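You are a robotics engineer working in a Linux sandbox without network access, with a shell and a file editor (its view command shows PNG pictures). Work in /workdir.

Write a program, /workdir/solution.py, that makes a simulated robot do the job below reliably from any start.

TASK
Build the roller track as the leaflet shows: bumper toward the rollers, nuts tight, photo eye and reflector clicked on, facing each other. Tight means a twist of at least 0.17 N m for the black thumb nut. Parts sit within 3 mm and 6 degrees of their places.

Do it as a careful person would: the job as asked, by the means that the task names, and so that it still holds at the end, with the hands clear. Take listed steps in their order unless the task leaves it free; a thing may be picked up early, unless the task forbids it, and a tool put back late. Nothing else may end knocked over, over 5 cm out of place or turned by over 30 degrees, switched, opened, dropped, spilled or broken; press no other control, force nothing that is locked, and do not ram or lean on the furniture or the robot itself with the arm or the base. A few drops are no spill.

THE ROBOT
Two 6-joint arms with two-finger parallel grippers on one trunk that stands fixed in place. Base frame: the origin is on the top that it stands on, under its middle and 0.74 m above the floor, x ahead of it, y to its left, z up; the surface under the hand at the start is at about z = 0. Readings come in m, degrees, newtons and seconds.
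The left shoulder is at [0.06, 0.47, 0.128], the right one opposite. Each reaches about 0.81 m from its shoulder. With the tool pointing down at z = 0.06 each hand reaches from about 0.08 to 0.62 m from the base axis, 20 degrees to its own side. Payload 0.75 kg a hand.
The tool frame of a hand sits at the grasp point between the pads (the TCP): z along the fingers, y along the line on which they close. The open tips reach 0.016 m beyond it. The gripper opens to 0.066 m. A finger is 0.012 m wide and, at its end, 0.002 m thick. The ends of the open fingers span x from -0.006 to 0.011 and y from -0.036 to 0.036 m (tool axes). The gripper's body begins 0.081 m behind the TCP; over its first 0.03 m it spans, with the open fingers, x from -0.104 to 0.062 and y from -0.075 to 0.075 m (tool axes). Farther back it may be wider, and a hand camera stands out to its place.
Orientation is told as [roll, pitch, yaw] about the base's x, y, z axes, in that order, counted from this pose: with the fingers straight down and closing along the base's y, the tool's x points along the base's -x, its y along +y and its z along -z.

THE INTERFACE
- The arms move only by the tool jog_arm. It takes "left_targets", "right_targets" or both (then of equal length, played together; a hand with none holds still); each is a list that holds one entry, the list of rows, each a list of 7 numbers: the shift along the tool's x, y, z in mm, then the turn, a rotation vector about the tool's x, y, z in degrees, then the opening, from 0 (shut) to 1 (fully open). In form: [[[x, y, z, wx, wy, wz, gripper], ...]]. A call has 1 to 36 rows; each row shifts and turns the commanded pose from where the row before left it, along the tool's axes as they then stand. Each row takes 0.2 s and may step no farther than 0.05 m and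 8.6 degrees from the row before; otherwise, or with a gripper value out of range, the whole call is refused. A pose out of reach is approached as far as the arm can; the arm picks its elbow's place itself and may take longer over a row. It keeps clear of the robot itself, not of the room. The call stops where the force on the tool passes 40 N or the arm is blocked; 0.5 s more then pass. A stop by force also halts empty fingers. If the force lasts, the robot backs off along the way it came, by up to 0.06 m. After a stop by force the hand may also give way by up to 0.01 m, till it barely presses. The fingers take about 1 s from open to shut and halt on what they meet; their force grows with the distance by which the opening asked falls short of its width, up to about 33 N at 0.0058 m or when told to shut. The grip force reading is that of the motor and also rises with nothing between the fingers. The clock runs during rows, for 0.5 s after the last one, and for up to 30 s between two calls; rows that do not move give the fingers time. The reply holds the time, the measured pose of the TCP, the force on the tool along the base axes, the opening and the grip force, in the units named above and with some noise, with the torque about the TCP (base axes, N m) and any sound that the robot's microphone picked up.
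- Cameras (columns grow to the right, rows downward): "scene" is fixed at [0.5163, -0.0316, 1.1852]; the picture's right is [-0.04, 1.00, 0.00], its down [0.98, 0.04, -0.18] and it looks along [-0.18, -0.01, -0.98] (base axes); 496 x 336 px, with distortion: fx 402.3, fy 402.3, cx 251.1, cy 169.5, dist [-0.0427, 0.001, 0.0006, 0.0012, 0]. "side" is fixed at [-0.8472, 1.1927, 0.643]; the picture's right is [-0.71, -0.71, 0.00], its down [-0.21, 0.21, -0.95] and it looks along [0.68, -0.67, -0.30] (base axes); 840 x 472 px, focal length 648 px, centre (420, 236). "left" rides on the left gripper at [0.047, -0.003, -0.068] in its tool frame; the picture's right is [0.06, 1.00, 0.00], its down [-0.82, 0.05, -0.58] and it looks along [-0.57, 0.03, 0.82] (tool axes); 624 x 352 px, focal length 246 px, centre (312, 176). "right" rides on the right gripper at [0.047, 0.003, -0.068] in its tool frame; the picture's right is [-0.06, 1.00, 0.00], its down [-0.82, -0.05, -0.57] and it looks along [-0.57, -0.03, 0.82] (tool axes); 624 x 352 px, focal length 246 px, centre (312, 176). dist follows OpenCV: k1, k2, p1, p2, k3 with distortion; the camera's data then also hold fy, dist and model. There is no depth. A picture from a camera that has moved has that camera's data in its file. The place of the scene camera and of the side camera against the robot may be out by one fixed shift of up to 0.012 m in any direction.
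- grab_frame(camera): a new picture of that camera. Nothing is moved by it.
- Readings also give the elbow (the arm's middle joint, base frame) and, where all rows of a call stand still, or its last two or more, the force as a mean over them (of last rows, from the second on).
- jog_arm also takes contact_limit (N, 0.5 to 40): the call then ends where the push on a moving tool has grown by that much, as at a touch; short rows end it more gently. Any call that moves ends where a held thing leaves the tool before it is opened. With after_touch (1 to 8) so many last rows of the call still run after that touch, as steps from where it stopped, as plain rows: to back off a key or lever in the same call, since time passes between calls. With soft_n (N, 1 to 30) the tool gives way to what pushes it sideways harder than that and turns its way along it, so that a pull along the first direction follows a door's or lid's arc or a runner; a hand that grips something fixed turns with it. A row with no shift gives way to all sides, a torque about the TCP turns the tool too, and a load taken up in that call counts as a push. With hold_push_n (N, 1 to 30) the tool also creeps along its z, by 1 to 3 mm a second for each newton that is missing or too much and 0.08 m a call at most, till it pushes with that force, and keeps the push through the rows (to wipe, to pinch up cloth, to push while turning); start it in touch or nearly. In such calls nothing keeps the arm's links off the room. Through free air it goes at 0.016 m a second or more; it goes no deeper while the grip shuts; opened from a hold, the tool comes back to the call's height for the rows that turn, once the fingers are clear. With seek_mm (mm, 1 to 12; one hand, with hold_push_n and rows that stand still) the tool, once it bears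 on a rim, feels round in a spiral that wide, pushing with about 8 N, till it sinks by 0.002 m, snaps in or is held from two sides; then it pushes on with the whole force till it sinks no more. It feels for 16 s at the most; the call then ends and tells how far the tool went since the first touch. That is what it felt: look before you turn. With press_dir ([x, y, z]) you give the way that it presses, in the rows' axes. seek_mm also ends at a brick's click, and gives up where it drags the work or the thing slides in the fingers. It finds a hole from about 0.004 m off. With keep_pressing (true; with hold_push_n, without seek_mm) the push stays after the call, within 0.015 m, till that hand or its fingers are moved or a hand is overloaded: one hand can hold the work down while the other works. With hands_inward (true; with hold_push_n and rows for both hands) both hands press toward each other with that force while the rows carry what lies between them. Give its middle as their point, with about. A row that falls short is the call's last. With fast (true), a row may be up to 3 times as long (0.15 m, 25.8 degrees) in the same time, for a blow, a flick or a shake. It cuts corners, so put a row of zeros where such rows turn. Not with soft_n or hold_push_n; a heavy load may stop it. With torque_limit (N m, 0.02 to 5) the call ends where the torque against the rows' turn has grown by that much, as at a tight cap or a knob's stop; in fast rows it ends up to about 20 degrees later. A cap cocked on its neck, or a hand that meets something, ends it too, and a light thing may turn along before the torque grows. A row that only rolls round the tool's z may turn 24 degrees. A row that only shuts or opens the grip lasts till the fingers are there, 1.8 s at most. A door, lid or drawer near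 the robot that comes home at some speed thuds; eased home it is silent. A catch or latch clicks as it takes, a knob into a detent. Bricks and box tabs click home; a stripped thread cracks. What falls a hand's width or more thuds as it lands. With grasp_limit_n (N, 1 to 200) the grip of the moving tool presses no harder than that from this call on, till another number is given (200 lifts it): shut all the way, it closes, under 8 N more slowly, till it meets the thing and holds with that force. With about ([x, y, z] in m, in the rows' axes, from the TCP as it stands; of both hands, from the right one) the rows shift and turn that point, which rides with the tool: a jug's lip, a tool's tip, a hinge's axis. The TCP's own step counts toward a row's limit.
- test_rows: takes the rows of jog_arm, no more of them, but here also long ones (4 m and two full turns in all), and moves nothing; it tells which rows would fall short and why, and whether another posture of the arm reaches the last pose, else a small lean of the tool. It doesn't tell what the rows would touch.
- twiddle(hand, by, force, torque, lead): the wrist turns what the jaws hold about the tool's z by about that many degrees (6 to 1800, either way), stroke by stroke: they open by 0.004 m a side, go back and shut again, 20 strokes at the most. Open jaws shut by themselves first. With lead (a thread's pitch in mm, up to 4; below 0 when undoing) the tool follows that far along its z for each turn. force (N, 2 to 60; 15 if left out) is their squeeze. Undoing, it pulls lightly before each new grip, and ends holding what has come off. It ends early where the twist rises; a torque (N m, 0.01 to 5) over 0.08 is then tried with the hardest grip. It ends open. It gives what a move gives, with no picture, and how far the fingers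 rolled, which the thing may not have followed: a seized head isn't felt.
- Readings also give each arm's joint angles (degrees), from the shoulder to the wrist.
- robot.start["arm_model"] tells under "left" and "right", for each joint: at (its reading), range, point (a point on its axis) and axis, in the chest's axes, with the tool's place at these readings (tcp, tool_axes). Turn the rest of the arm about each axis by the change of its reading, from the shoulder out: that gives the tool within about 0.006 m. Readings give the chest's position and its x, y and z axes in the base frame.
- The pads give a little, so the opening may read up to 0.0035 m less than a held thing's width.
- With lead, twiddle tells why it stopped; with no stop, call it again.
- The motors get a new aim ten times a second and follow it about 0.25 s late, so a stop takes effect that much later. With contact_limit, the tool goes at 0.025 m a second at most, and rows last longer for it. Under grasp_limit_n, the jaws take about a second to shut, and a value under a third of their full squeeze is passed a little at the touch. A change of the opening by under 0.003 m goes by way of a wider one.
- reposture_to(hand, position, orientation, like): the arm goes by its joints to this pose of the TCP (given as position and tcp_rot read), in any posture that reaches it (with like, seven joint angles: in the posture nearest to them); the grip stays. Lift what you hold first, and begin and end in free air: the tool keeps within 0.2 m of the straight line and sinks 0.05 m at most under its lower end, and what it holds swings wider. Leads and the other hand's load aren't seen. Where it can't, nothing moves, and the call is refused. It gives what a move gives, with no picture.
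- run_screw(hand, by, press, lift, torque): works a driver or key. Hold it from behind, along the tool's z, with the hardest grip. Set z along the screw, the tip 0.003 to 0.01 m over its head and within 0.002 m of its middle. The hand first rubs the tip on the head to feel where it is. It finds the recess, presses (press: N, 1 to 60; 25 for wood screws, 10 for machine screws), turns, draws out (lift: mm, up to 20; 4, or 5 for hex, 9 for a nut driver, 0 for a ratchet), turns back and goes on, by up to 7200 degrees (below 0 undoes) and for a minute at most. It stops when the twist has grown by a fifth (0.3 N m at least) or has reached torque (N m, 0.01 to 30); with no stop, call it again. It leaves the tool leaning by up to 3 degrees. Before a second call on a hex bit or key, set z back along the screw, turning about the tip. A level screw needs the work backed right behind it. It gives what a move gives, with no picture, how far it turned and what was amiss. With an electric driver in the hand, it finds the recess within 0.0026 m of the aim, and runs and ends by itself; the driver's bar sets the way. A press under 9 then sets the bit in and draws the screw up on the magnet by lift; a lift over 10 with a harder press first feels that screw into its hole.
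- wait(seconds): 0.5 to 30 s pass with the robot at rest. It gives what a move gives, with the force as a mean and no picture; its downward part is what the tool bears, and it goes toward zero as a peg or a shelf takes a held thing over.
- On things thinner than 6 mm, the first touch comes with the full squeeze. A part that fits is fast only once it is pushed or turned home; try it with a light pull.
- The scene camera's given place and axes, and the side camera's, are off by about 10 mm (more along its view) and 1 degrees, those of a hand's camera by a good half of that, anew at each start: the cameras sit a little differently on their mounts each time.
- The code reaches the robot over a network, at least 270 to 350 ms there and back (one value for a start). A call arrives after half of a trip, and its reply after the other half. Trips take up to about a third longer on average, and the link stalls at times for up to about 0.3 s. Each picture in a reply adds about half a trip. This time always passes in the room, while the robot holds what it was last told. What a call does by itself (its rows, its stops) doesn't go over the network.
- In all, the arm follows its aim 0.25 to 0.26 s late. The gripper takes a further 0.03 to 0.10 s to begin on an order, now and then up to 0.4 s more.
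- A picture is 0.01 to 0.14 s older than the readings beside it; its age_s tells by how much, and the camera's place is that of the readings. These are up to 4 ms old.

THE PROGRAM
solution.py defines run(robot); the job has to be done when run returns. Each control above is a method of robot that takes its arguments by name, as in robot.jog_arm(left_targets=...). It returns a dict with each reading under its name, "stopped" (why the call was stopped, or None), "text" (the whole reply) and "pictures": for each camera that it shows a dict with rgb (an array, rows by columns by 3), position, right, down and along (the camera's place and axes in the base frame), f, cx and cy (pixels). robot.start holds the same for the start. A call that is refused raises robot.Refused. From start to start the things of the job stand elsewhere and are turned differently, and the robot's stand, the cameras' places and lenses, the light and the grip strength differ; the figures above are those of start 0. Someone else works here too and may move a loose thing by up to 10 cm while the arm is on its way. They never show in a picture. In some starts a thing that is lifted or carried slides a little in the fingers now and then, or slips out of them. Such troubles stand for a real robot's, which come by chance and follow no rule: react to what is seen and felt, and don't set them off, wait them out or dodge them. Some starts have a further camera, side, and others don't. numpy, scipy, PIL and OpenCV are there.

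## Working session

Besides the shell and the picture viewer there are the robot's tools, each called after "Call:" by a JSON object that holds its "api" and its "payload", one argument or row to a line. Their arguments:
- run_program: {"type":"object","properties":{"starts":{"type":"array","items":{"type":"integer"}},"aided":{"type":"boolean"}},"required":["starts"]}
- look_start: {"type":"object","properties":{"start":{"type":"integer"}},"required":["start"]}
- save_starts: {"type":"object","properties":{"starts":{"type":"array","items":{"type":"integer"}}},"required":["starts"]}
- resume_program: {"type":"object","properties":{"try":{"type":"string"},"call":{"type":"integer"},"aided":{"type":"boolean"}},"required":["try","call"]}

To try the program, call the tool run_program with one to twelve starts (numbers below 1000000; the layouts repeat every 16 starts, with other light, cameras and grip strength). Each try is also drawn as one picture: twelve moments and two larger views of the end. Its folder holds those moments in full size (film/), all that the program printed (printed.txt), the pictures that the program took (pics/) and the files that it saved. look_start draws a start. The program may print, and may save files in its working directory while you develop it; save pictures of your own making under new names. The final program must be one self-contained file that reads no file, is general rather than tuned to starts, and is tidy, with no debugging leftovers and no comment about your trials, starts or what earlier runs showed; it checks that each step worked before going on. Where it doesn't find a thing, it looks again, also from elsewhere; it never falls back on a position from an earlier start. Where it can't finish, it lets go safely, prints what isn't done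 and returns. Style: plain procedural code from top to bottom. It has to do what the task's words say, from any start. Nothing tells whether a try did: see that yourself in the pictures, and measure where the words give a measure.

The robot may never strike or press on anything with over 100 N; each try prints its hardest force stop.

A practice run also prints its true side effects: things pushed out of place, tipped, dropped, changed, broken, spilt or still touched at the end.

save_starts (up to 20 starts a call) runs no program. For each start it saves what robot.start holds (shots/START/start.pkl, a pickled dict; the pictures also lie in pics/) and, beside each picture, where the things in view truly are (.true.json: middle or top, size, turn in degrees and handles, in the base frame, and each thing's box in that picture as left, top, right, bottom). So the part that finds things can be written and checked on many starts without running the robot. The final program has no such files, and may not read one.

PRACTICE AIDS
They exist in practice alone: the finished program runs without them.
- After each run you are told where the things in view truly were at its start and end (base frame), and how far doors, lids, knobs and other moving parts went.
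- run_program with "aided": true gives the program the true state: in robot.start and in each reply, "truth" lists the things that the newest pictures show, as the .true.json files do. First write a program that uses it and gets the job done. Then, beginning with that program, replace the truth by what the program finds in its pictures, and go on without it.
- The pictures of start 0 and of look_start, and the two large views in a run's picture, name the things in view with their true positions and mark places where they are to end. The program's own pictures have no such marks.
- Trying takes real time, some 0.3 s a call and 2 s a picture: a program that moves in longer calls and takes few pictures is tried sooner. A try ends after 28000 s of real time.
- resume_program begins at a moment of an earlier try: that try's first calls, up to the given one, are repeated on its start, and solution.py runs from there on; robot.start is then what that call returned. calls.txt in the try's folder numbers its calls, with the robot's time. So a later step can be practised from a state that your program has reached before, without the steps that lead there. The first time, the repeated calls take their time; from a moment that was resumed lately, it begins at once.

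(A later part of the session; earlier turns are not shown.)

```bash
cd /workdir && wc -l src/*.py && cat src/a_geo.py src/b_shapes.py
```

```text
   169 src/a_geo.py
    59 src/b_shapes.py
   229 src/c_see.py
   257 src/d_arm.py
   279 src/e_plan.py
   122 src/f_move.py
   573 src/g_find.py
   472 src/h_work.py
  2160 total
"""Builds the roller track: strips, rollers, end stop, guide rails, nuts, photo eye and reflector.

Lengths are in mm and poses are 4 x 4 matrices. The readings of the arms are degrees off, so every
grip and every fit is aimed by matching the edges of a model of the part to a hand camera's picture.
"""
import functools
import itertools

import cv2
import numpy as np
from scipy.spatial import ConvexHull
from scipy.spatial.transform import Rotation

cv2.setNumThreads(1)
X, Y, Z = np.eye(3)


# ---------------------------------------------------------------- poses

def pose(shift=(0, 0, 0), turn=(0, 0, 0)):
    """Pose from a shift and a rotation vector in degrees."""
    T = np.eye(4)
    T[:3, :3] = cv2.Rodrigues(np.radians(np.array(turn, float)))[0]
    T[:3, 3] = shift
    return T


def step(v):
    return pose(v[:3], v[3:])


def unstep(T):
    return np.r_[T[:3, 3], np.degrees(Rotation.from_matrix(T[:3, :3]).as_rotvec())]


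def frame(x, z, origin):
    """Pose with the given z axis, and with its x axis as near to x as can be."""
    z = unit(z)
    y = unit(np.cross(z, x))
    T = np.eye(4)
    T[:3] = np.c_[np.cross(y, z), y, z, origin]
    return T


def inv(T):
    return np.linalg.inv(T)


def adjoint(T):
    """Takes small steps from the frame of T to the frame that T is given in."""
    R = T[:3, :3]
    return np.block([[R, np.radians(np.cross(T[:3, 3], R.T).T)], [0 * R, R]])


def carry(T, points):
    return np.asarray(points, float) @ T[:3, :3].T + T[:3, 3]


def norm(v):
    return np.sqrt(np.einsum('...i,...i', v, v))


def unit(v):
    return np.asarray(v, float) / (norm(v)[..., None] + 1e-12)


def angle(a, b):
    return np.degrees(np.arccos(np.clip(unit(a) @ unit(b), -1, 1)))


def heading(v):
    return np.degrees(np.arctan2(v[1], v[0]))


def shifted(T, by):
    return pose(by) @ T


def turned(T, turn, about):
    return pose(about, turn) @ pose(-np.asarray(about, float)) @ T


def spin(axis, degrees):
    return pose(turn=np.asarray(axis) * degrees)


def loose(T, about, mm, degrees):
    """A spread for track: likely shifts along and turns about the axes of the frame that T is given in."""
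    sizes = np.diag(np.r_[np.ones(3) * mm, np.ones(3) * degrees])
    return adjoint(inv(T) @ pose(carry(T, about))) @ sizes


# ---------------------------------------------------------------- shapes
# A shape holds points on its edges (place, tangent and the normals of the two faces that meet there),
# tubes, whose outline depends on the view, and convex solids, which hide what lies behind them.

def solid(corners):
    """Its first point is its middle, and the second the corner farthest from there."""
    middle = np.mean(corners, axis=0)
    corners = np.array([middle, *sorted(corners, key=lambda corner: -norm(corner - middle))])
    planes = np.unique(ConvexHull(corners).equations.round(4), axis=0)
    return dict(edges=[], tubes=[], solids=[(corners, planes)])


def edge(a, b, n1, n2, gap=2.0):
    a, b = np.array(a, float), np.array(b, float)
    count = max(1, int(norm(b - a) / gap + 0.37))
    places = a + np.outer((np.arange(count) + 0.5) / count, b - a)
    return dict(edges=[np.c_[places, np.tile(np.r_[unit(b - a), n1, n2], (count, 1))]], tubes=[], solids=[])


def join(*shapes):
    return {key: [item for shape in shapes for item in shape[key]] for key in ('edges', 'tubes', 'solids')}


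def moved(shape, T):
    R = T[:3, :3]
    return dict(edges=[np.c_[carry(T, e[:, :3]), (e[:, 3:].reshape(-1, 3) @ R.T).reshape(-1, 9)] for e in shape['edges']],
                tubes=[(carry(T, a), carry(T, b), r) for a, b, r in shape['tubes']],
                solids=[(carry(T, corners), planes @ inv(T)) for corners, planes in shape['solids']])


def prism(profile, y0, y1, foot=True):
    """Edges of a profile, given counterclockwise in x and z, drawn out along y."""
    points = [np.array([x, 0.0, z]) for x, z in profile]
    sides = list(zip(points, points[1:] + points[:1]))
    normals = [unit(np.cross(Y, b - a)) for a, b in sides]
    pieces = []
    for i, (a, b) in enumerate(sides):
        if foot or normals[i][2] > -0.9:
            pieces += [edge(a + y * Y, b + y * Y, normals[i], side * Y) for y, side in ((y0, -1), (y1, 1))]
        if foot or min(normals[i][2], normals[i - 1][2]) > -0.9:
            pieces.append(edge(a + y0 * Y, a + y1 * Y, normals[i], normals[i - 1]))
    return join(*pieces)


def block(xs, ys, zs):
    return solid([(x, y, z) for x in xs for y in ys for z in zs])


def box(xs, ys, zs, foot=True):
    (x0, x1), (y0, y1), (z0, z1) = sorted(xs), sorted(ys), sorted(zs)
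    return join(prism([(x0, z0), (x1, z0), (x1, z1), (x0, z1)], y0, y1, foot), block(xs, ys, zs))


def ring(x, y, z, radius, up=1, outer=1):
    turn = np.linspace(0, 2 * np.pi, int(8 + 3.3 * radius), endpoint=False)
    out = np.c_[np.cos(turn), np.sin(turn), 0 * turn]
    points = np.c_[[x, y, z] + radius * out, np.cross(Z, out), np.tile(up * Z, (len(out), 1)), out if outer else 0 * out]
    return dict(edges=[points], tubes=[], solids=[])


def cylinder(x, y, radius, z0, z1, foot=True):
    turn = np.linspace(0, 2 * np.pi, 12, endpoint=False)
    body = solid([(x + radius * np.cos(t), y + radius * np.sin(t), z) for t in turn for z in (z0, z1)])
    body['tubes'] = [(np.array([x, y, z0], float), np.array([x, y, z1], float), radius)]
    return join(body, ring(x, y, z1, radius), *([ring(x, y, z0, radius, -1)] if foot else []))


def cloud(shape, gap=3.0):
    """Points on the surfaces of a shape's solids."""
    points = []
    for corners, _ in shape['solids']:
        for a, b, c in corners[ConvexHull(corners).simplices]:
            count = int(max(norm(b - a), norm(c - a), norm(c - b)) / gap) + 1
            u, v = np.mgrid[:count + 1, :count + 1].reshape(2, -1, 1) / count
            points.append((a + u * (b - a) + v * (c - a))[(u + v)[:, 0] < 1.001])
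    points = np.vstack(points)
    return points[np.unique((points * 1.3 / gap).round(), axis=0, return_index=True)[1]]


def fingers(opening):
    """The fingers and the gripper's front in the tool's frame."""
    blade = [(8.4, 0, 16), (-1.2, 0, 16), (8.4, 1.9, 16), (-1.2, 1.9, 16), (-32, 8.6, -68), (-32, 38, -68),
             (19.5, 25.6, -38.8), (18.5, 5.6, -38.8), (19.5, 38, -68), (18.5, 8.6, -68)]
    root = [(x, y, z) for x, z in ((15, -37), (22, -44), (26, -49), (27.5, -54), (27, -75), (15, -75)) for y in (6, 36)]
    return join(*(solid([(x, side * (opening / 2 + y), z) for x, y, z in part]) for part in (blade, root) for side in (-1, 1)))


def finger_edges(opening):
    lines = [((8.4, 0, 16), (-1.2, 0, 16), 0.8), ((-1.2, 0, 16), (-25.7, 6.8, -50.8), 2), ((8.4, 1.9, 16), (19.5, 25.6, -38.8), 2)]
    return join(*(edge(*[(x, side * (opening / 2 + y), z) for x, y, z in (a, b)], X, -Z, gap) for a, b, gap in lines for side in (-1, 1)))


def bed_shape():
    """The origin lies on the table amid the four studs, and x points to the end stop."""
    pieces = [box((-150, 176.7), (-75.3, 75.3), (0.3, 9.4))]
    for side in (-1, 1):
        post = [(151, 59), (158.3, 59), (158.3, 68.7), (165.5, 68.7), (165.5, 59), (172.8, 59), (172.8, 74.8), (151, 74.8)]
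        pieces += [box((-142.4, 142.4), (58 * side, 72 * side), (9.4, 18.1), False),
                   box((28, 56), (75.3 * side, 109 * side), (0.3, 9)),
                   cylinder(42, 97 * side, 7, 9, 36.7), cylinder(42, 97 * side, 3.75, 36.7, 45.5),
                   cylinder(-105, 65 * side, 2.7, 18, 66), cylinder(105, 65 * side, 2.7, 18, 66),
                   moved(prism([(x, y * side) for x, y in post[::side]], -42, -9.4), pose(turn=(-90, 0, 0))),
                   block((151, 158.3), (59 * side, 74.8 * side), (9, 42)), block((165.5, 172.8), (59 * side, 74.8 * side), (9, 42)),
                   block((158.3, 165.5), (68.7 * side, 74.8 * side), (9, 42))]
    return join(*pieces)


def strip_shape():
    notches = 35 * (np.arange(8) - 3.5)
    profile = [(-142.5, 0), (142.5, 0), (142.5, 20)]
    for x in notches[::-1]:
        profile += [(x + 5.5, 20), (x + 3.7, 18), (x + 3.7, 9), (x - 3.7, 9), (x - 3.7, 18), (x - 5.5, 20)]
    teeth = zip(np.r_[-142.5, notches + 3.7], np.r_[notches - 3.7, 142.5])
    return join(prism(profile + [(-142.5, 20)], -7, 7), block((-142.5, 142.5), (-7, 7), (0, 9)),
                *(solid([(x, y, z) for x, z in ((a, 9), (b, 9), (a, 18), (b, 18), (a + 1.8, 20), (b - 1.8, 20)) for y in (-7, 7)]) for a, b in teeth),
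                *(ring(x, 0, z, 3.3, up, 0) for x in (-105, 105) for z, up in ((0, -1), (20, 1))))


def roller_shape():
    end = join(ring(0, 0, 55.9, 9.7), ring(0, 0, 56.2, 8.3, 1, 0), ring(0, 0, 56.2, 2.95, 1, 0), cylinder(0, 0, 2.95, 56.2, 69, False))
    return join(moved(dict(cylinder(0, 0, 10, -55, 55), edges=[]), ALONG_X), moved(end, ALONG_X), moved(end, inv(ALONG_X)))


ALONG_X = pose(turn=(0, 90, 0))
TRAY = 8
BED = bed_shape()
STRIP = strip_shape()
RAIL = join(box((-142.5, 142.5), (-7, 7), (0, 12)), *(ring(x, 0, z, 3.3, up, 0) for x in (-105, 105) for z, up in ((0, -1), (12, 1))))
ROLLER = roller_shape()
STOP = join(box((-68, 68), (-3, 3), (0, 52)), box((-40, 40), (3, 9), (33.2, 47)))
NUT = join(cylinder(0, 0, 11.3, 4, 12.8), ring(0, 0, 12.8, 3.2, 1, 0), cylinder(0, 0, 8.7, 0, 4), ring(0, 0, 0, 3.2, -1, 0))
EYE = join(box((-9.6, 9.6), (-12.7, 12.7), (0, 33.5)), moved(cylinder(0, 0, 6.7, 9.6, 13), pose((0, 0, 24.4)) @ ALONG_X))
REFLECTOR = join(box((-7.6, 7.6), (-14.6, 14.6), (0, 35.4)), box((7.6, 9.5), (-13.6, 13.6), (12.9, 35.2)))
LEAFLET = moved(box((0, 1.5), (-210, 210), (0, 300)), pose(turn=(0, 32, 0)))
BODY = join(block((-30, 30), (-79, 79), (-115, -74)), block((-35, 35), (-40, 40), (-215, -115)), block((30, 64), (-16, 16), (-112, -58)),
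            solid([(x, y, z) for x, z in ((-30, -100), (-100, -82), (-135, -115), (-135, -160), (-30, -160)) for y in (-28, 28)]))
```

```bash
cd /workdir && cat src/c_see.py src/d_arm.py
```

```text
# ---------------------------------------------------------------- matching shapes to pictures

def prepare(raw):
    """A picture without distortion, with its camera's pose as read and its edge strengths."""
    rgb = np.ascontiguousarray(raw['rgb'])
    f, centre = raw['f'], np.array([raw['cx'], raw['cy']]) - 0.5
    if 'dist' in raw:
        given = np.array([[f, 0, centre[0]], [0, raw['fy'], centre[1]], [0, 0, 1]])
        rgb = cv2.undistort(rgb, given, np.array(raw['dist'], float), None, np.array([[f, 0, centre[0]], [0, f, centre[1]], [0, 0, 1]]))
    tone = cv2.GaussianBlur(np.sqrt(rgb.astype(np.float32) + 4), (0, 0), 0.6)
    du, dv = (cv2.Sobel(tone, cv2.CV_32F, a, 1 - a, ksize=3, scale=1 / 8) for a in (1, 0))
    grain = max(0.02, float(np.median(norm(du))))
    read = frame(np.array(raw['right'], float), np.array(raw['along'], float), np.array(raw['position']) * 1000)
    du, dv = du / grain, dv / grain
    return dict(rgb=rgb, f=f, centre=centre, read=read, pose=read, ridges=ridges(du, dv), du=(32 * du).astype(np.int16), dv=(32 * dv).astype(np.int16))


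def project(pic, points):
    """Pixels of points given in the camera's frame."""
    return pic['centre'] + pic['f'] * points[..., :2] / np.maximum(points[..., 2:], 1)


def sample(image, pixels):
    count = pixels.size // 2
    padded = np.zeros((count // 100 + 1, 100, 2), np.float32)
    padded.reshape(-1, 2)[:count] = pixels.reshape(-1, 2)
    values = cv2.remap(image, padded, None, cv2.INTER_LINEAR).reshape(-1, *image.shape[2:])
    return values[:count].reshape(pixels.shape[:-1] + image.shape[2:])


def hidden(eye, points, solids, margin=0.0):
    """Which points lie behind or in one of the solids, as seen from the eye."""
    rays = points - eye
    length = norm(rays)
    rays = rays / length[:, None]
    out = np.zeros(len(points), bool)
    middles, farthest = np.reshape([corners[:2] for corners, _ in solids], (-1, 2, 3)).transpose(1, 0, 2) - eye
    passing = (middles @ rays.T) ** 2 > (norm(middles) ** 2 - (norm(farthest - middles) + 3) ** 2)[:, None]
    for k in np.flatnonzero(passing.any(1)):
        planes, near = solids[k][1], np.flatnonzero(passing[k] & ~out)
        slope = planes[:, :3] @ rays[near].T + 1e-9
        cross = -(planes[:, :3] @ eye + planes[:, 3] - margin)[:, None] / slope
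        enter = np.where(slope < 0, cross, 0).max(0)
        leave = np.where(slope > 0, cross, np.inf).min(0)
        out[near] = enter < np.minimum(leave, length[near])
    return out


def outline(pic, shape, T, others=(), gap=2.5):
    """Points and tangents, in the shape's frame, of the edges that the picture shows when the shape is at T."""
    view = inv(pic['pose']) @ T
    eye = inv(view)[:3, 3]
    edges = np.vstack(shape['edges'])
    sight = unit(eye - edges[:, :3])
    facing = np.maximum((sight * edges[:, 6:9]).sum(1), (sight * edges[:, 9:]).sum(1))
    found = [edges[(facing > 0.03) & (np.abs((sight * edges[:, 3:6]).sum(1)) < 0.97), :6]]
    for a, b, radius in shape['tubes']:
        axis = unit(b - a)
        out = eye - a - axis * ((eye - a) @ axis)
        if norm(out) > 2 * radius:
            near = radius / norm(out)
            for side in (-1, 1):
                rim = radius * (near * unit(out) + side * np.sqrt(1 - near ** 2) * np.cross(axis, unit(out)))
                found.append(edge(a + rim, b + rim, Z, Z)['edges'][0][:, :6])
    found = np.vstack(found)
    seen = carry(view, found[:, :3])
    pixels = project(pic, seen)
    ahead = project(pic, seen + found[:, 3:] @ view[:3, :3].T) - pixels
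    keep = (seen[:, 2] > 20) & (pixels > 3).all(1) & (pixels < np.array(pic['rgb'].shape[1::-1]) - 4).all(1)
    spacing = norm(ahead) * 2 / gap
    keep &= (np.arange(len(found)) * 0.618) % 1 < spacing
    found = found[keep]
    points = carry(T, found[:, :3])
    eye = pic['pose'][:3, 3]
    keep = ~hidden(eye, points, moved(dict(shape, edges=[], tubes=[]), T)['solids'] + list(others), -0.3)
    keep &= ~hidden(np.zeros(3), carry(inv(pic['pose']), points), pic.get('fingers', ()), pic.get('margin', 0.6))
    return found[keep]


def linearise(pic, T, found):
    """Pixels and normals of edge points, and how the pixels move with a small step of the shape in its own frame."""
    view = inv(pic['pose']) @ T
    R = view[:3, :3]
    seen = carry(view, found[:, :3])
    pixels = project(pic, seen)
    lens = np.zeros((len(seen), 2, 3))
    lens[:, 0, 0] = lens[:, 1, 1] = 1
    lens[:, :, 2] = -seen[:, :2] / seen[:, 2:]
    lens = (lens * (pic['f'] / seen[:, 2])[:, None, None]) @ R
    tangent = unit(np.einsum('nij,nj->ni', lens, found[:, 3:]))
    moves = np.concatenate([lens, np.radians(np.cross(found[:, None, :3], lens))], 2)
    return pixels, tangent[:, ::-1] * [1, -1], moves


def ridges(du, dv):
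    """The pixels that lie on edges: column, row, exact place as a complex number, and direction of the normal."""
    uu, uv, vv = (cv2.GaussianBlur(np.einsum('ijk,ijk->ij', a, b), (3, 3), 0) for a, b in ((du, du), (du, dv), (dv, dv)))
    strength = np.sqrt(np.einsum('ijk,ijk->ij', du, du) + np.einsum('ijk,ijk->ij', dv, dv))
    v, u = np.nonzero(strength > 4)
    turn, top = 0.5 * np.arctan2(2 * uv[v, u], uu[v, u] - vv[v, u]), strength[v, u]
    before, after = (sample(strength, np.c_[u + k * np.cos(turn), v + k * np.sin(turn)]) for k in (-1, 1))
    exact = u + 1j * v + np.exp(1j * turn) * 0.5 * (before - after) / np.minimum(before - 2 * top + after, -1e-6)
    return [column[(top >= before) & (top > after)] for column in (u, v, exact.astype(np.complex64), turn)]


def edge_field(pic, low, high, directions):
    """For each of these twelfths of a half turn, and each pixel in a window: the nearest edge pixel that has such a normal."""
    u, v, exact, turn = pic['ridges']
    inside = (u >= low[0]) & (u < high[0]) & (v >= low[1]) & (v < high[1])
    u, v, exact, turn = u[inside] - low[0], v[inside] - low[1], exact[inside] - complex(*low), turn[inside]
    field = np.full((len(directions), high[1] - low[1], high[0] - low[0]), -1e3, np.complex64)
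    for layer, k in zip(field, directions):
        mine = np.cos(2 * (turn - k * np.pi / 12)) > 0.83
        if mine.any():
            blank = np.ones(layer.shape, np.uint8)
            blank[v[mine], u[mine]] = 0
            layer[:] = exact[mine][cv2.distanceTransformWithLabels(blank, cv2.DIST_L2, 3, labelType=cv2.DIST_LABEL_PIXEL)[1] - 1]
    return field


def telling(normals, moves, spread):
    """Weights that let the few points which alone fix some direction count as much as the many on long edges."""
    J = np.einsum('ni,nij->nj', normals, moves) @ spread
    share = np.ones(len(J))
    for _ in range(3):
        share = np.sqrt(share * ((J @ np.linalg.inv((J.T * share) @ J / len(J) + 0.3 * np.eye(J.shape[1]))) * J).sum(1) + 1e-9)
        share = np.minimum(share / share.mean(), 4)
    return share / share.mean()


def search(pic, pixels, normals, moves, spread, tries):
    """Likely steps of the shape, best first: many random steps within the spread are each drawn to the nearest edges."""
    share = telling(normals, moves, spread).cumsum()
    pick = np.searchsorted(share, (np.arange(150) + 0.5) / 150 * share[-1])
    pixels, normals, moves = pixels[pick], normals[pick] @ [1, 1j], moves[pick] @ spread
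    low, high = np.clip([(pixels - 3 * norm(moves)).min(0) - 8, (pixels + 3 * norm(moves)).max(0) + 8], 0, pic['rgb'].shape[1::-1]).astype(int)
    directions, layer = np.unique((np.angle(normals) * 12 / np.pi).round() % 12, return_inverse=True)
    field = edge_field(pic, low, high, directions)
    height, width = field.shape[1:]
    layer = layer * height * width
    moves = (moves[:, 0] + 1j * moves[:, 1]).astype(np.complex64)
    pixels, normals = ((pixels - low) @ [1, 1j]).astype(np.complex64), normals.astype(np.complex64).conj()
    J = (moves * normals[:, None]).real
    free = J.shape[1]
    pairs = (J[:, :, None] * J[:, None, :]).reshape(len(J), -1)
    wide = float(np.sqrt((J ** 2).sum(1).mean()))
    steps = np.random.default_rng(0).normal(size=(int(np.clip(40 * wide, 60, 900)), free)).astype(np.float32) * 1.2
    steps[0] = 0
    for soft in (5, 4, 3, 3, 2, 2, 1.5, 1.5, 1, 1, 1):
        soft = min(soft, max(1, 0.6 * wide))
        at = pixels + steps @ moves.T
        way = field.ravel()[layer + (at.imag + 0.5).astype(int).clip(0, height - 1) * width + (at.real + 0.5).astype(int).clip(0, width - 1)] - at
        near = 1 / (1 + (way.real ** 2 + way.imag ** 2) / (2 * soft * soft))
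        merit = near.mean(1) - 0.003 * (steps ** 2).sum(1)
        order = np.argsort(-merit)[:max(60, int(0.75 * len(steps)))]
        steps, trust, way = steps[order], near[order] ** 2 / (soft * soft), (way[order] * normals).real
        told = (trust @ pairs).reshape(-1, free, free) + np.eye(free, dtype=np.float32)
        steps = steps + np.float32(1.3) * np.linalg.solve(told, ((trust * way) @ J - steps)[..., None])[..., 0]
    chosen = steps[:1]
    for candidate in steps:
        if len(chosen) < tries and np.abs((chosen - candidate) @ J.T).max(1).min() > 1.5:
            chosen = np.vstack([chosen, candidate])
    return chosen @ spread.T


def nearest_edges(pic, pixels, normals, reach):
    """For each point, the way along its normal to the most likely edge, and how clear that edge is."""
    ways = np.arange(-reach - 1, reach + 1.1, 0.5)
    line = pixels[:, None] + normals[:, None] * ways[:, None]
    du, dv = sample(pic['du'], line) / 32, sample(pic['dv'], line) / 32
    nu, nv = normals[:, 0, None, None], normals[:, 1, None, None]
    across, along = norm(du * nu + dv * nv), norm(du * nv - dv * nu)
    clear = across ** 2 / (across ** 2 + 25) * (across ** 2 / (across ** 2 + along ** 2 + 1e-6)) ** 3
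    peak = (across[:, 2:-2] >= across[:, 1:-3]) & (across[:, 2:-2] > across[:, 3:-1])
    best = (peak * clear[:, 2:-2] * np.exp(-(ways[2:-2] / reach) ** 2 * 1.5)).argmax(1) + 2
    rows = np.arange(len(best))
    before, top, after = (across[rows, best + k] for k in (-2, 0, 2))
    way = ways[best] + np.clip(0.5 * (before - after) / np.minimum(before - 2 * top + after, -1e-6), -0.5, 0.5)
    return way, clear[rows, best] * peak[rows, best - 2]


def settle(pic, T, found, origin, spread):
    """Refines a pose on the nearest edges. Gives it with the share that shows of its outline and of the edges across its length, and what the picture tells."""
    weight = np.linalg.inv(spread @ spread.T + 1e-6 * np.eye(6))
    for reach in (2.5, 2, 1.5):
        pixels, normals, moves = linearise(pic, T, found)
        way, clear = nearest_edges(pic, pixels, normals, reach)
        J = np.einsum('ni,nij->nj', normals, moves)
        off, change = unstep(inv(origin) @ T), np.zeros(6)
        for _ in range(3):
            trust = clear / (1 + ((way - J @ change) / (0.4 * reach)) ** 2) ** 2 * min(1, 150 / len(J))
            told = (J.T * trust) @ J
            change = np.linalg.solve(told + weight, (J.T * trust) @ way - weight @ off)
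        T = T @ step(change)
    off = off + change
    shows = clear * np.exp(-((way - J @ change) / 0.9) ** 2)
    match, across = float(np.mean(telling(normals, moves, spread) * shows)), (J[:, 0] / norm(moves[..., :3]).max(1)) ** 2
    seen = off + np.linalg.solve(told + 1e-6 * np.eye(6), (J.T * trust) @ (way - J @ change))
    return dict(pose=T, match=match, merit=match - 0.003 * off @ weight @ off, told=told, seen=seen, count=len(found),
                ends=(across @ shows + 1) / (across.sum() + 4))


def track(pic, shape, T, spread, others=(), tries=3, origin=None):
    """Matches a shape to a picture, near the pose T. The columns of spread are the likely steps in the shape's frame."""
    best = dict(pose=T, match=0.0, merit=-1.0, told=np.zeros((6, 6)), seen=np.zeros(6), count=0, ends=0.0)
    found = outline(pic, shape, T, others)
    if len(found) < 8:
        return best
    for start in search(pic, *linearise(pic, T, found), spread, tries):
        start = T @ step(start)
        shown = outline(pic, shape, start, others)
        if len(shown) >= 8:
            best = max(best, settle(pic, start, shown, *(origin or (T, spread))), key=lambda fit: fit['merit'])
    return best


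def hunt(pic, shape, T, spread, others=()):
    """Like track, but starts from several poses where the spread covers many pixels."""
    found = outline(pic, shape, T, others)
    wide = np.sqrt(((linearise(pic, T, found)[2] @ spread) ** 2).sum((1, 2)).mean()) if len(found) else 0
    if wide < 12:
        return track(pic, shape, T, spread, others)
    starts = np.random.default_rng(1).normal(size=(min(int(wide / 3), 12), 6)) * 0.6
    starts[0] = 0
    fits = [track(pic, shape, T @ step(spread @ start), 0.6 * spread, others, 3, (T, spread)) for start in starts]
    best = max(fits, key=lambda fit: fit['merit'])
    return max(best, track(pic, shape, best['pose'], spread * 5 / wide, others, 3, (T, spread)), key=lambda fit: fit['merit'])


# ---------------------------------------------------------------- the arms and what is known of them

HANDS = ('left', 'right')
SHOULDER = dict(left=np.array([60, 470, 128.0]), right=np.array([60, -470, 128.0]))
MOUNT = dict(left=frame([0.0597, 0.9982, 0], [-0.5735, 0.0342, 0.8185], [47.1, -2.86, -69.3]),
             right=frame([-0.0597, 0.9982, 0], [-0.5735, -0.0342, 0.8185], [46.8, 2.8, -67.9]))
AXES = (Z, Y, Y, Z, Y, Z)
CORNERS = np.array([(0, 0, 0), (64, 0, -85), *((x, y * side, z) for x, y, z in ((0, 79, -95), (-135, 28, -115), (-135, 28, -160)) for side in (-1, 1))])
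SLACK = np.array([0.17, 0.64, 0.46, 0.12, 0.2, 0.15])   # friction lets each joint rest about this many degrees from its aim
SHAKE = np.array([0.1, 0.17, 0.2, 0.14, 0.19, 0.17])    # and each move ends about this far off
LOCAL = np.array([0.4, 0.4, 0.4, 0.12, 0.12, 0.12])     # what offsets of the joints leave unexplained
ERRORS = dict(left=slice(0, 15), right=slice(15, 30))   # of each arm: six joint offsets, a shift of its base, a local error
arms = {}
world = {}


class Setback(Exception):
    """A step did not go as planned and has to be taken up again."""


def joints(hand, T):
    """Waist, shoulder, elbow and the three wrist joints, for one pose or many."""
    wrist = T[..., :3, 3] - 199.8 * T[..., :3, 2] - SHOULDER[hand]
    waist = np.arctan2(wrist[..., 1], wrist[..., 0])
    bend = np.arccos(np.clip((norm(wrist) ** 2 - 306 ** 2 - 300 ** 2) / (2 * 306 * 300), -1, 1))
    lift = np.arctan2(norm(wrist[..., :2]), wrist[..., 2]) - np.arctan2(300 * np.sin(bend), 306 + 300 * np.cos(bend))
    across = np.stack([-np.sin(waist), np.cos(waist), 0 * waist], -1)
    forearm = np.stack([np.sin(lift + bend) * np.cos(waist), np.sin(lift + bend) * np.sin(waist), np.cos(lift + bend)], -1)
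    R = np.stack([np.cross(across, forearm), across, forearm], -2) @ T[..., :3, :3]
    return np.degrees(np.stack([waist, lift, bend, np.arctan2(R[..., 1, 2], R[..., 0, 2]), np.arccos(np.clip(R[..., 2, 2], -1, 1)),
                                np.arctan2(R[..., 2, 1], -R[..., 2, 0])], -1))


def links(hand, angles):
    """The pose behind each joint's link. The last is the tool's."""
    poses = [pose(SHOULDER[hand])]
    for axis, turn, length in zip(AXES, angles, (0, 306, 300, 0, 0, 199.8)):
        poses.append(poses[-1] @ pose(turn=axis * turn) @ pose(length * Z))
    return poses


def jacobian(hand, angles):
    """The step, in the base frame, that a degree of each joint gives the tool."""
    return np.transpose([adjoint(T) @ np.r_[0, 0, 0, axis] for T, axis in zip(links(hand, angles), AXES)])


def true_pose(hand, read):
    error = world['errors'][ERRORS[hand]]
    return shifted(links(hand, joints(hand, read) + error[:6])[-1], error[6:9]) @ step(error[9:])


def joints_for(hand, T):
    """The joint readings at which the tool truly is at T."""
    error = world['errors'][ERRORS[hand]]
    return joints(hand, shifted(T @ inv(step(error[9:])), -error[6:9])) - error[:6]


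def tool(hand):
    return true_pose(hand, arms[hand]['read'])


def strain(hand, T):
    """Zero for an easy pose, growing toward the limits of the joints, and endless beyond them or close to the arm's own foot."""
    angles = joints_for(hand, T)
    left = np.minimum(angles - [-135, -85, 20, -100, 15, -168], [135, 78, 158, 100, 122, 168] - angles)
    corners = CORNERS @ np.swapaxes(T[..., :3, :3], -1, -2) + T[..., None, :3, 3] - SHOULDER[hand]
    cramped = ((norm(corners[..., :2]) < 100) & (corners[..., 2] < 120)).any(-1)
    return np.where(cramped | (left.min(-1) < 0), np.inf, (np.maximum(0, 1 - left / [10, 10, 30, 40, 12, 30]) ** 2).sum(-1))


def listen(reply):
    world['heard'] += ''.join(reply['text'].split('heard:')[1:])


def note(reply):
    for hand in HANDS:
        if hand + '_position' in reply:
            read = pose(np.array(reply[hand + '_position']) * 1000)
            read[:3, :3] = Rotation.from_euler('xyz', reply[hand + '_tcp_rot'], degrees=True).as_matrix() * [-1, 1, -1]
            arms[hand].update(read=read, opening=reply[hand + '_opening'] * 1000, force=np.array(reply[hand + '_ft_force']))
    listen(reply)
    return reply


def held(hand):
    return next((thing for thing in world['things'] if thing['on'] == hand), None)


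def lose(thing, why):
    world['lost'] = middle(thing)
    world['things'] = [t for t in world['things'] if t is not thing]
    raise Setback(f"the {thing['kind']} {why}")


def play(hand, aims, grip=None, **options):
    """Sends the aims as rows. Gives the reply to the last call."""
    arm = arms[hand]
    arm['grip'] = arm['grip'] if grip is None else float(np.clip(grip / 66, 0, 1))
    for first in range(0, len(aims), 36):
        part = aims[first:first + 36]
        rows = [unstep(inv(a) @ b).round(4).tolist() + [arm['grip']] for a, b in zip([arm['aim']] + part, part)]
        reply = note(world['robot'].jog_arm(**{hand + '_targets': [rows]}, **options))
        arm['aim'] = part[-1]
        if reply['stopped']:
            lose_aim(hand)
            break
    for thing in filter(None, map(held, HANDS)):
        if arms[thing['on']]['opening'] < thing['width'] - 5:
            lose(thing, 'slipped out of the fingers')
    if reply['stopped'] and 'torque_limit' not in options:
        raise Setback(reply['stopped'])
    return reply


def lose_aim(hand):
    """After a stop, the aim is only known to be near the tool."""
    arm = arms[hand]
    spread = jacobian(hand, joints(hand, arm['read'])) * (SLACK + 0.5)
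    arm['aim'] = arm['read']
    arm['lag_doubt'][:6] = arm['lag_doubt'][:, :6] = 0
    arm['lag_doubt'][:6, :6] = spread @ spread.T


def sag_and_slack(hand, angles):
    """How far each joint sags from its aim, and how far friction holds it from there. The shoulder's grow with its load."""
    upper, fore = np.sin(np.radians(np.cumsum(angles[1:3])))
    load = max(0.77 * upper + 0.5 * fore, 0.1)
    return np.array([0, 1.17 * load - 0.14, 0.45 * fore, 0, 0, 0]) + arms[hand]['sag'], (SLACK + np.eye(6)[1] * 0.66 * (load - 0.67)) * arms[hand]['slack']


def learn_lag(hand, miss, lead, swept):
    """Shares out what the joints missed by among the aim itself, their sag hereabouts, and their friction."""
    arm = arms[hand]
    kept = np.r_[np.ones(6), np.full(6, np.exp(-swept / 30 - 0.03)), np.ones(6)]
    doubt = arm['lag_doubt'] * np.outer(kept, kept) + np.diag((1 - kept ** 2) * np.tile(SHAKE, 3) ** 2)
    J = jacobian(hand, joints(hand, arm['read']))
    doubt[:6, :6] += (J * np.maximum(np.abs(miss) - 1, 0.01) ** 2) @ J.T
    H = np.c_[inv(J), np.eye(6), -np.diag(lead)]
    gain = doubt @ H.T @ inv(H @ doubt @ H.T + np.diag(SHAKE ** 2))
    change = gain @ miss
    arm.update(aim=links(hand, joints(hand, arm['aim']) + inv(J) @ change[:6])[-1], sag=arm['sag'] * kept[6] + change[6:12],
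               slack=(arm['slack'] + change[12:]).clip(0.6, 1.5), lag_doubt=doubt - gain @ H @ doubt)


def spaced(poses, mm, degrees):
    """Poses along the straight legs between the given ones, in steps no longer than these."""
    out = []
    for a, b in zip(poses, poses[1:]):
        leg = unstep(inv(a) @ b)
        count = int(max(norm(leg[:3]) / mm, norm(leg[3:]) / degrees)) + 1
        out += [a @ step(leg * (k + 1) / count) for k in range(count)]
    return out


def follow(hand, path, grip=None, mm=45.0, free=True, **options):
    """Moves the tool through true poses. Each joint's aim leads by what its friction takes, and makes up for its sag."""
    arm = arms[hand]
    first = at = joints(hand, arm['read'])
    lead, aims = np.zeros(6), [arm['aim']]
    for T in spaced([tool(hand)] + path, mm * 0.8, 6.5):
        wanted = joints_for(hand, T)
        sag, slack = sag_and_slack(hand, wanted)
        lead = (lead + (wanted - at) * slack / SHAKE).clip(-slack, slack)
        at = wanted
        aims.append(links(hand, wanted + lead - sag)[-1])
    reply = play(hand, spaced(aims, 49, 8.5), grip, **options)
    if 'out of reach' in reply['text'] and norm(tool(hand)[:3, 3] - path[-1][:3, 3]) > 10:
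        raise Setback(f'the {hand} arm does not get there')
    if free:
        learn_lag(hand, joints(hand, arm['read']) - at, lead, np.abs(at - first).max())
    return reply


def hold_at(hand, T, mm, high, points):
    """Brings the tool to T, until these points of the tool are that near to their places, sideways and in height."""
    for ease in (1, 1, 1, 1.25, 1.5, 1.75, 2, 2.5):
        off = np.reshape(carry(tool(hand), points) - carry(T, points), (-1, 3))
        if norm(off[:, :2]).max() < mm * ease and np.abs(off[:, 2]).max() < high * ease:
            return
        follow(hand, [T])
    raise Setback(f'the {hand} hand does not come to its place')


def within_reach(hand, T):
    """The pose, tipped outward and drawn toward the shoulder as far as is needed."""
    angles = joints_for(hand, T)
    T = turned(T, -links(hand, angles)[5][:3, 1] * max(0, angles[4] - 121), T[:3, 3])
    wrist = T[:3, 3] - 199.8 * T[:3, 2] - SHOULDER[hand]
    out = norm(wrist[:2])
    return shifted(T, np.r_[wrist[:2] / out * min(0, np.sqrt(max(590 ** 2 - wrist[2] ** 2, 0)) - out), 0])


def grab(camera):
    reply = world['robot'].grab_frame(camera=camera)
    listen(reply)
    return prepare(reply['pictures'][camera])


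def look(hand):
    """A picture from a hand's camera, with the best guess of where it was taken."""
    arm, local = arms[hand], slice(ERRORS[hand].stop - 6, ERRORS[hand].stop)
    pic = grab(hand)
    arm['read'] = pic['read'] @ inv(MOUNT[hand])
    way = unstep(inv(arm['looked']) @ arm['read'])
    kept = np.ones(33)
    kept[local] = np.exp(-norm(way[:3]) / 150 - norm(way[3:]) / 40)
    world['errors'] = world['errors'] * kept
    world['doubt'] = world['doubt'] * np.outer(kept, kept)
    world['doubt'][local, local] += np.diag((1 - kept[local] ** 2) * LOCAL ** 2)
    arm['looked'] = arm['read']
    pic.update(hand=hand, pose=tool(hand) @ arm['mount'], fingers=moved(fingers(arm['opening']), inv(arm['mount']))['solids'])
    return pic


def find_mount(hand, pic):
    """Where the camera truly sits, from the fingers in its picture."""
    pic = dict(pic, pose=MOUNT[hand], fingers=())
    fits = [track(pic, finger_edges(arms[hand]['opening']), pose(z * Z), np.diag([4, 3, 3, 0.4, 0.4, 0.4])) for z in range(-15, 16, 5)]
    best = max(fits, key=lambda fit: fit['match'])
    arms[hand]['mount'] = inv(best['pose']) @ MOUNT[hand]
    return best['match']


def unsettle_bed(mm):
    world['doubt'][30:, 30:] += np.diag([mm, mm, mm / 3]) ** 2


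def sight_bed(pic):
    """Matches the bed to a hand's picture, and learns from it where the bed is and how the arm's readings err."""
    hand, bed = pic['hand'], world['bed']
    angles = joints(hand, arms[hand]['read']) + world['errors'][ERRORS[hand]][:6]
    H = np.zeros((6, 33))
    H[:, ERRORS[hand]] = -adjoint(inv(bed)) @ np.c_[jacobian(hand, angles), np.eye(6)[:, :3], adjoint(tool(hand))]
    H[[0, 1, 5], [30, 31, 32]] = 1
    spread = np.linalg.cholesky(H @ world['doubt'] @ H.T)
    fit = hunt(pic, built(), bed, 1.5 * spread, blocking(pic, [t for t in world['things'] if not part_of_frame(t)], False))
    if fit['match'] > 0.3:
        world['doubt'] = np.linalg.inv(np.linalg.inv(world['doubt']) + H.T @ fit['told'] @ H)
        change = world['doubt'] @ H.T @ fit['told'] @ fit['seen']
        world['errors'] = world['errors'] + np.r_[change[:30], 0, 0, 0]
        world['bed'] = bed @ pose((change[30], change[31], 0), change[32] * Z)
        pic['pose'] = tool(hand) @ arms[hand]['mount']
    return fit


def begin(robot):
    arm_doubt = np.r_[1, 0.6, 0.6, 3, 2.2, 2.2, 6, 4, 1.5, LOCAL]
    world.update(robot=robot, bed=pose(-999 * Z), errors=np.zeros(33), doubt=np.diag(np.r_[arm_doubt, arm_doubt, 10, 10, 1.5] ** 2), heard='',
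                 things=[], bare=False, surveys=0, overview={}, lost=None, misses=[], bad_grips=[])
    for hand in HANDS:
        arms[hand] = dict(grip=1.0, mount=MOUNT[hand], sag=np.zeros(6), slack=np.ones(6), lag_doubt=np.diag(np.r_[np.zeros(6), SHAKE, np.full(6, 0.2)] ** 2))
    note(robot.start)
    for hand in HANDS:
        lose_aim(hand)
        arms[hand]['looked'] = arms[hand]['read']
```

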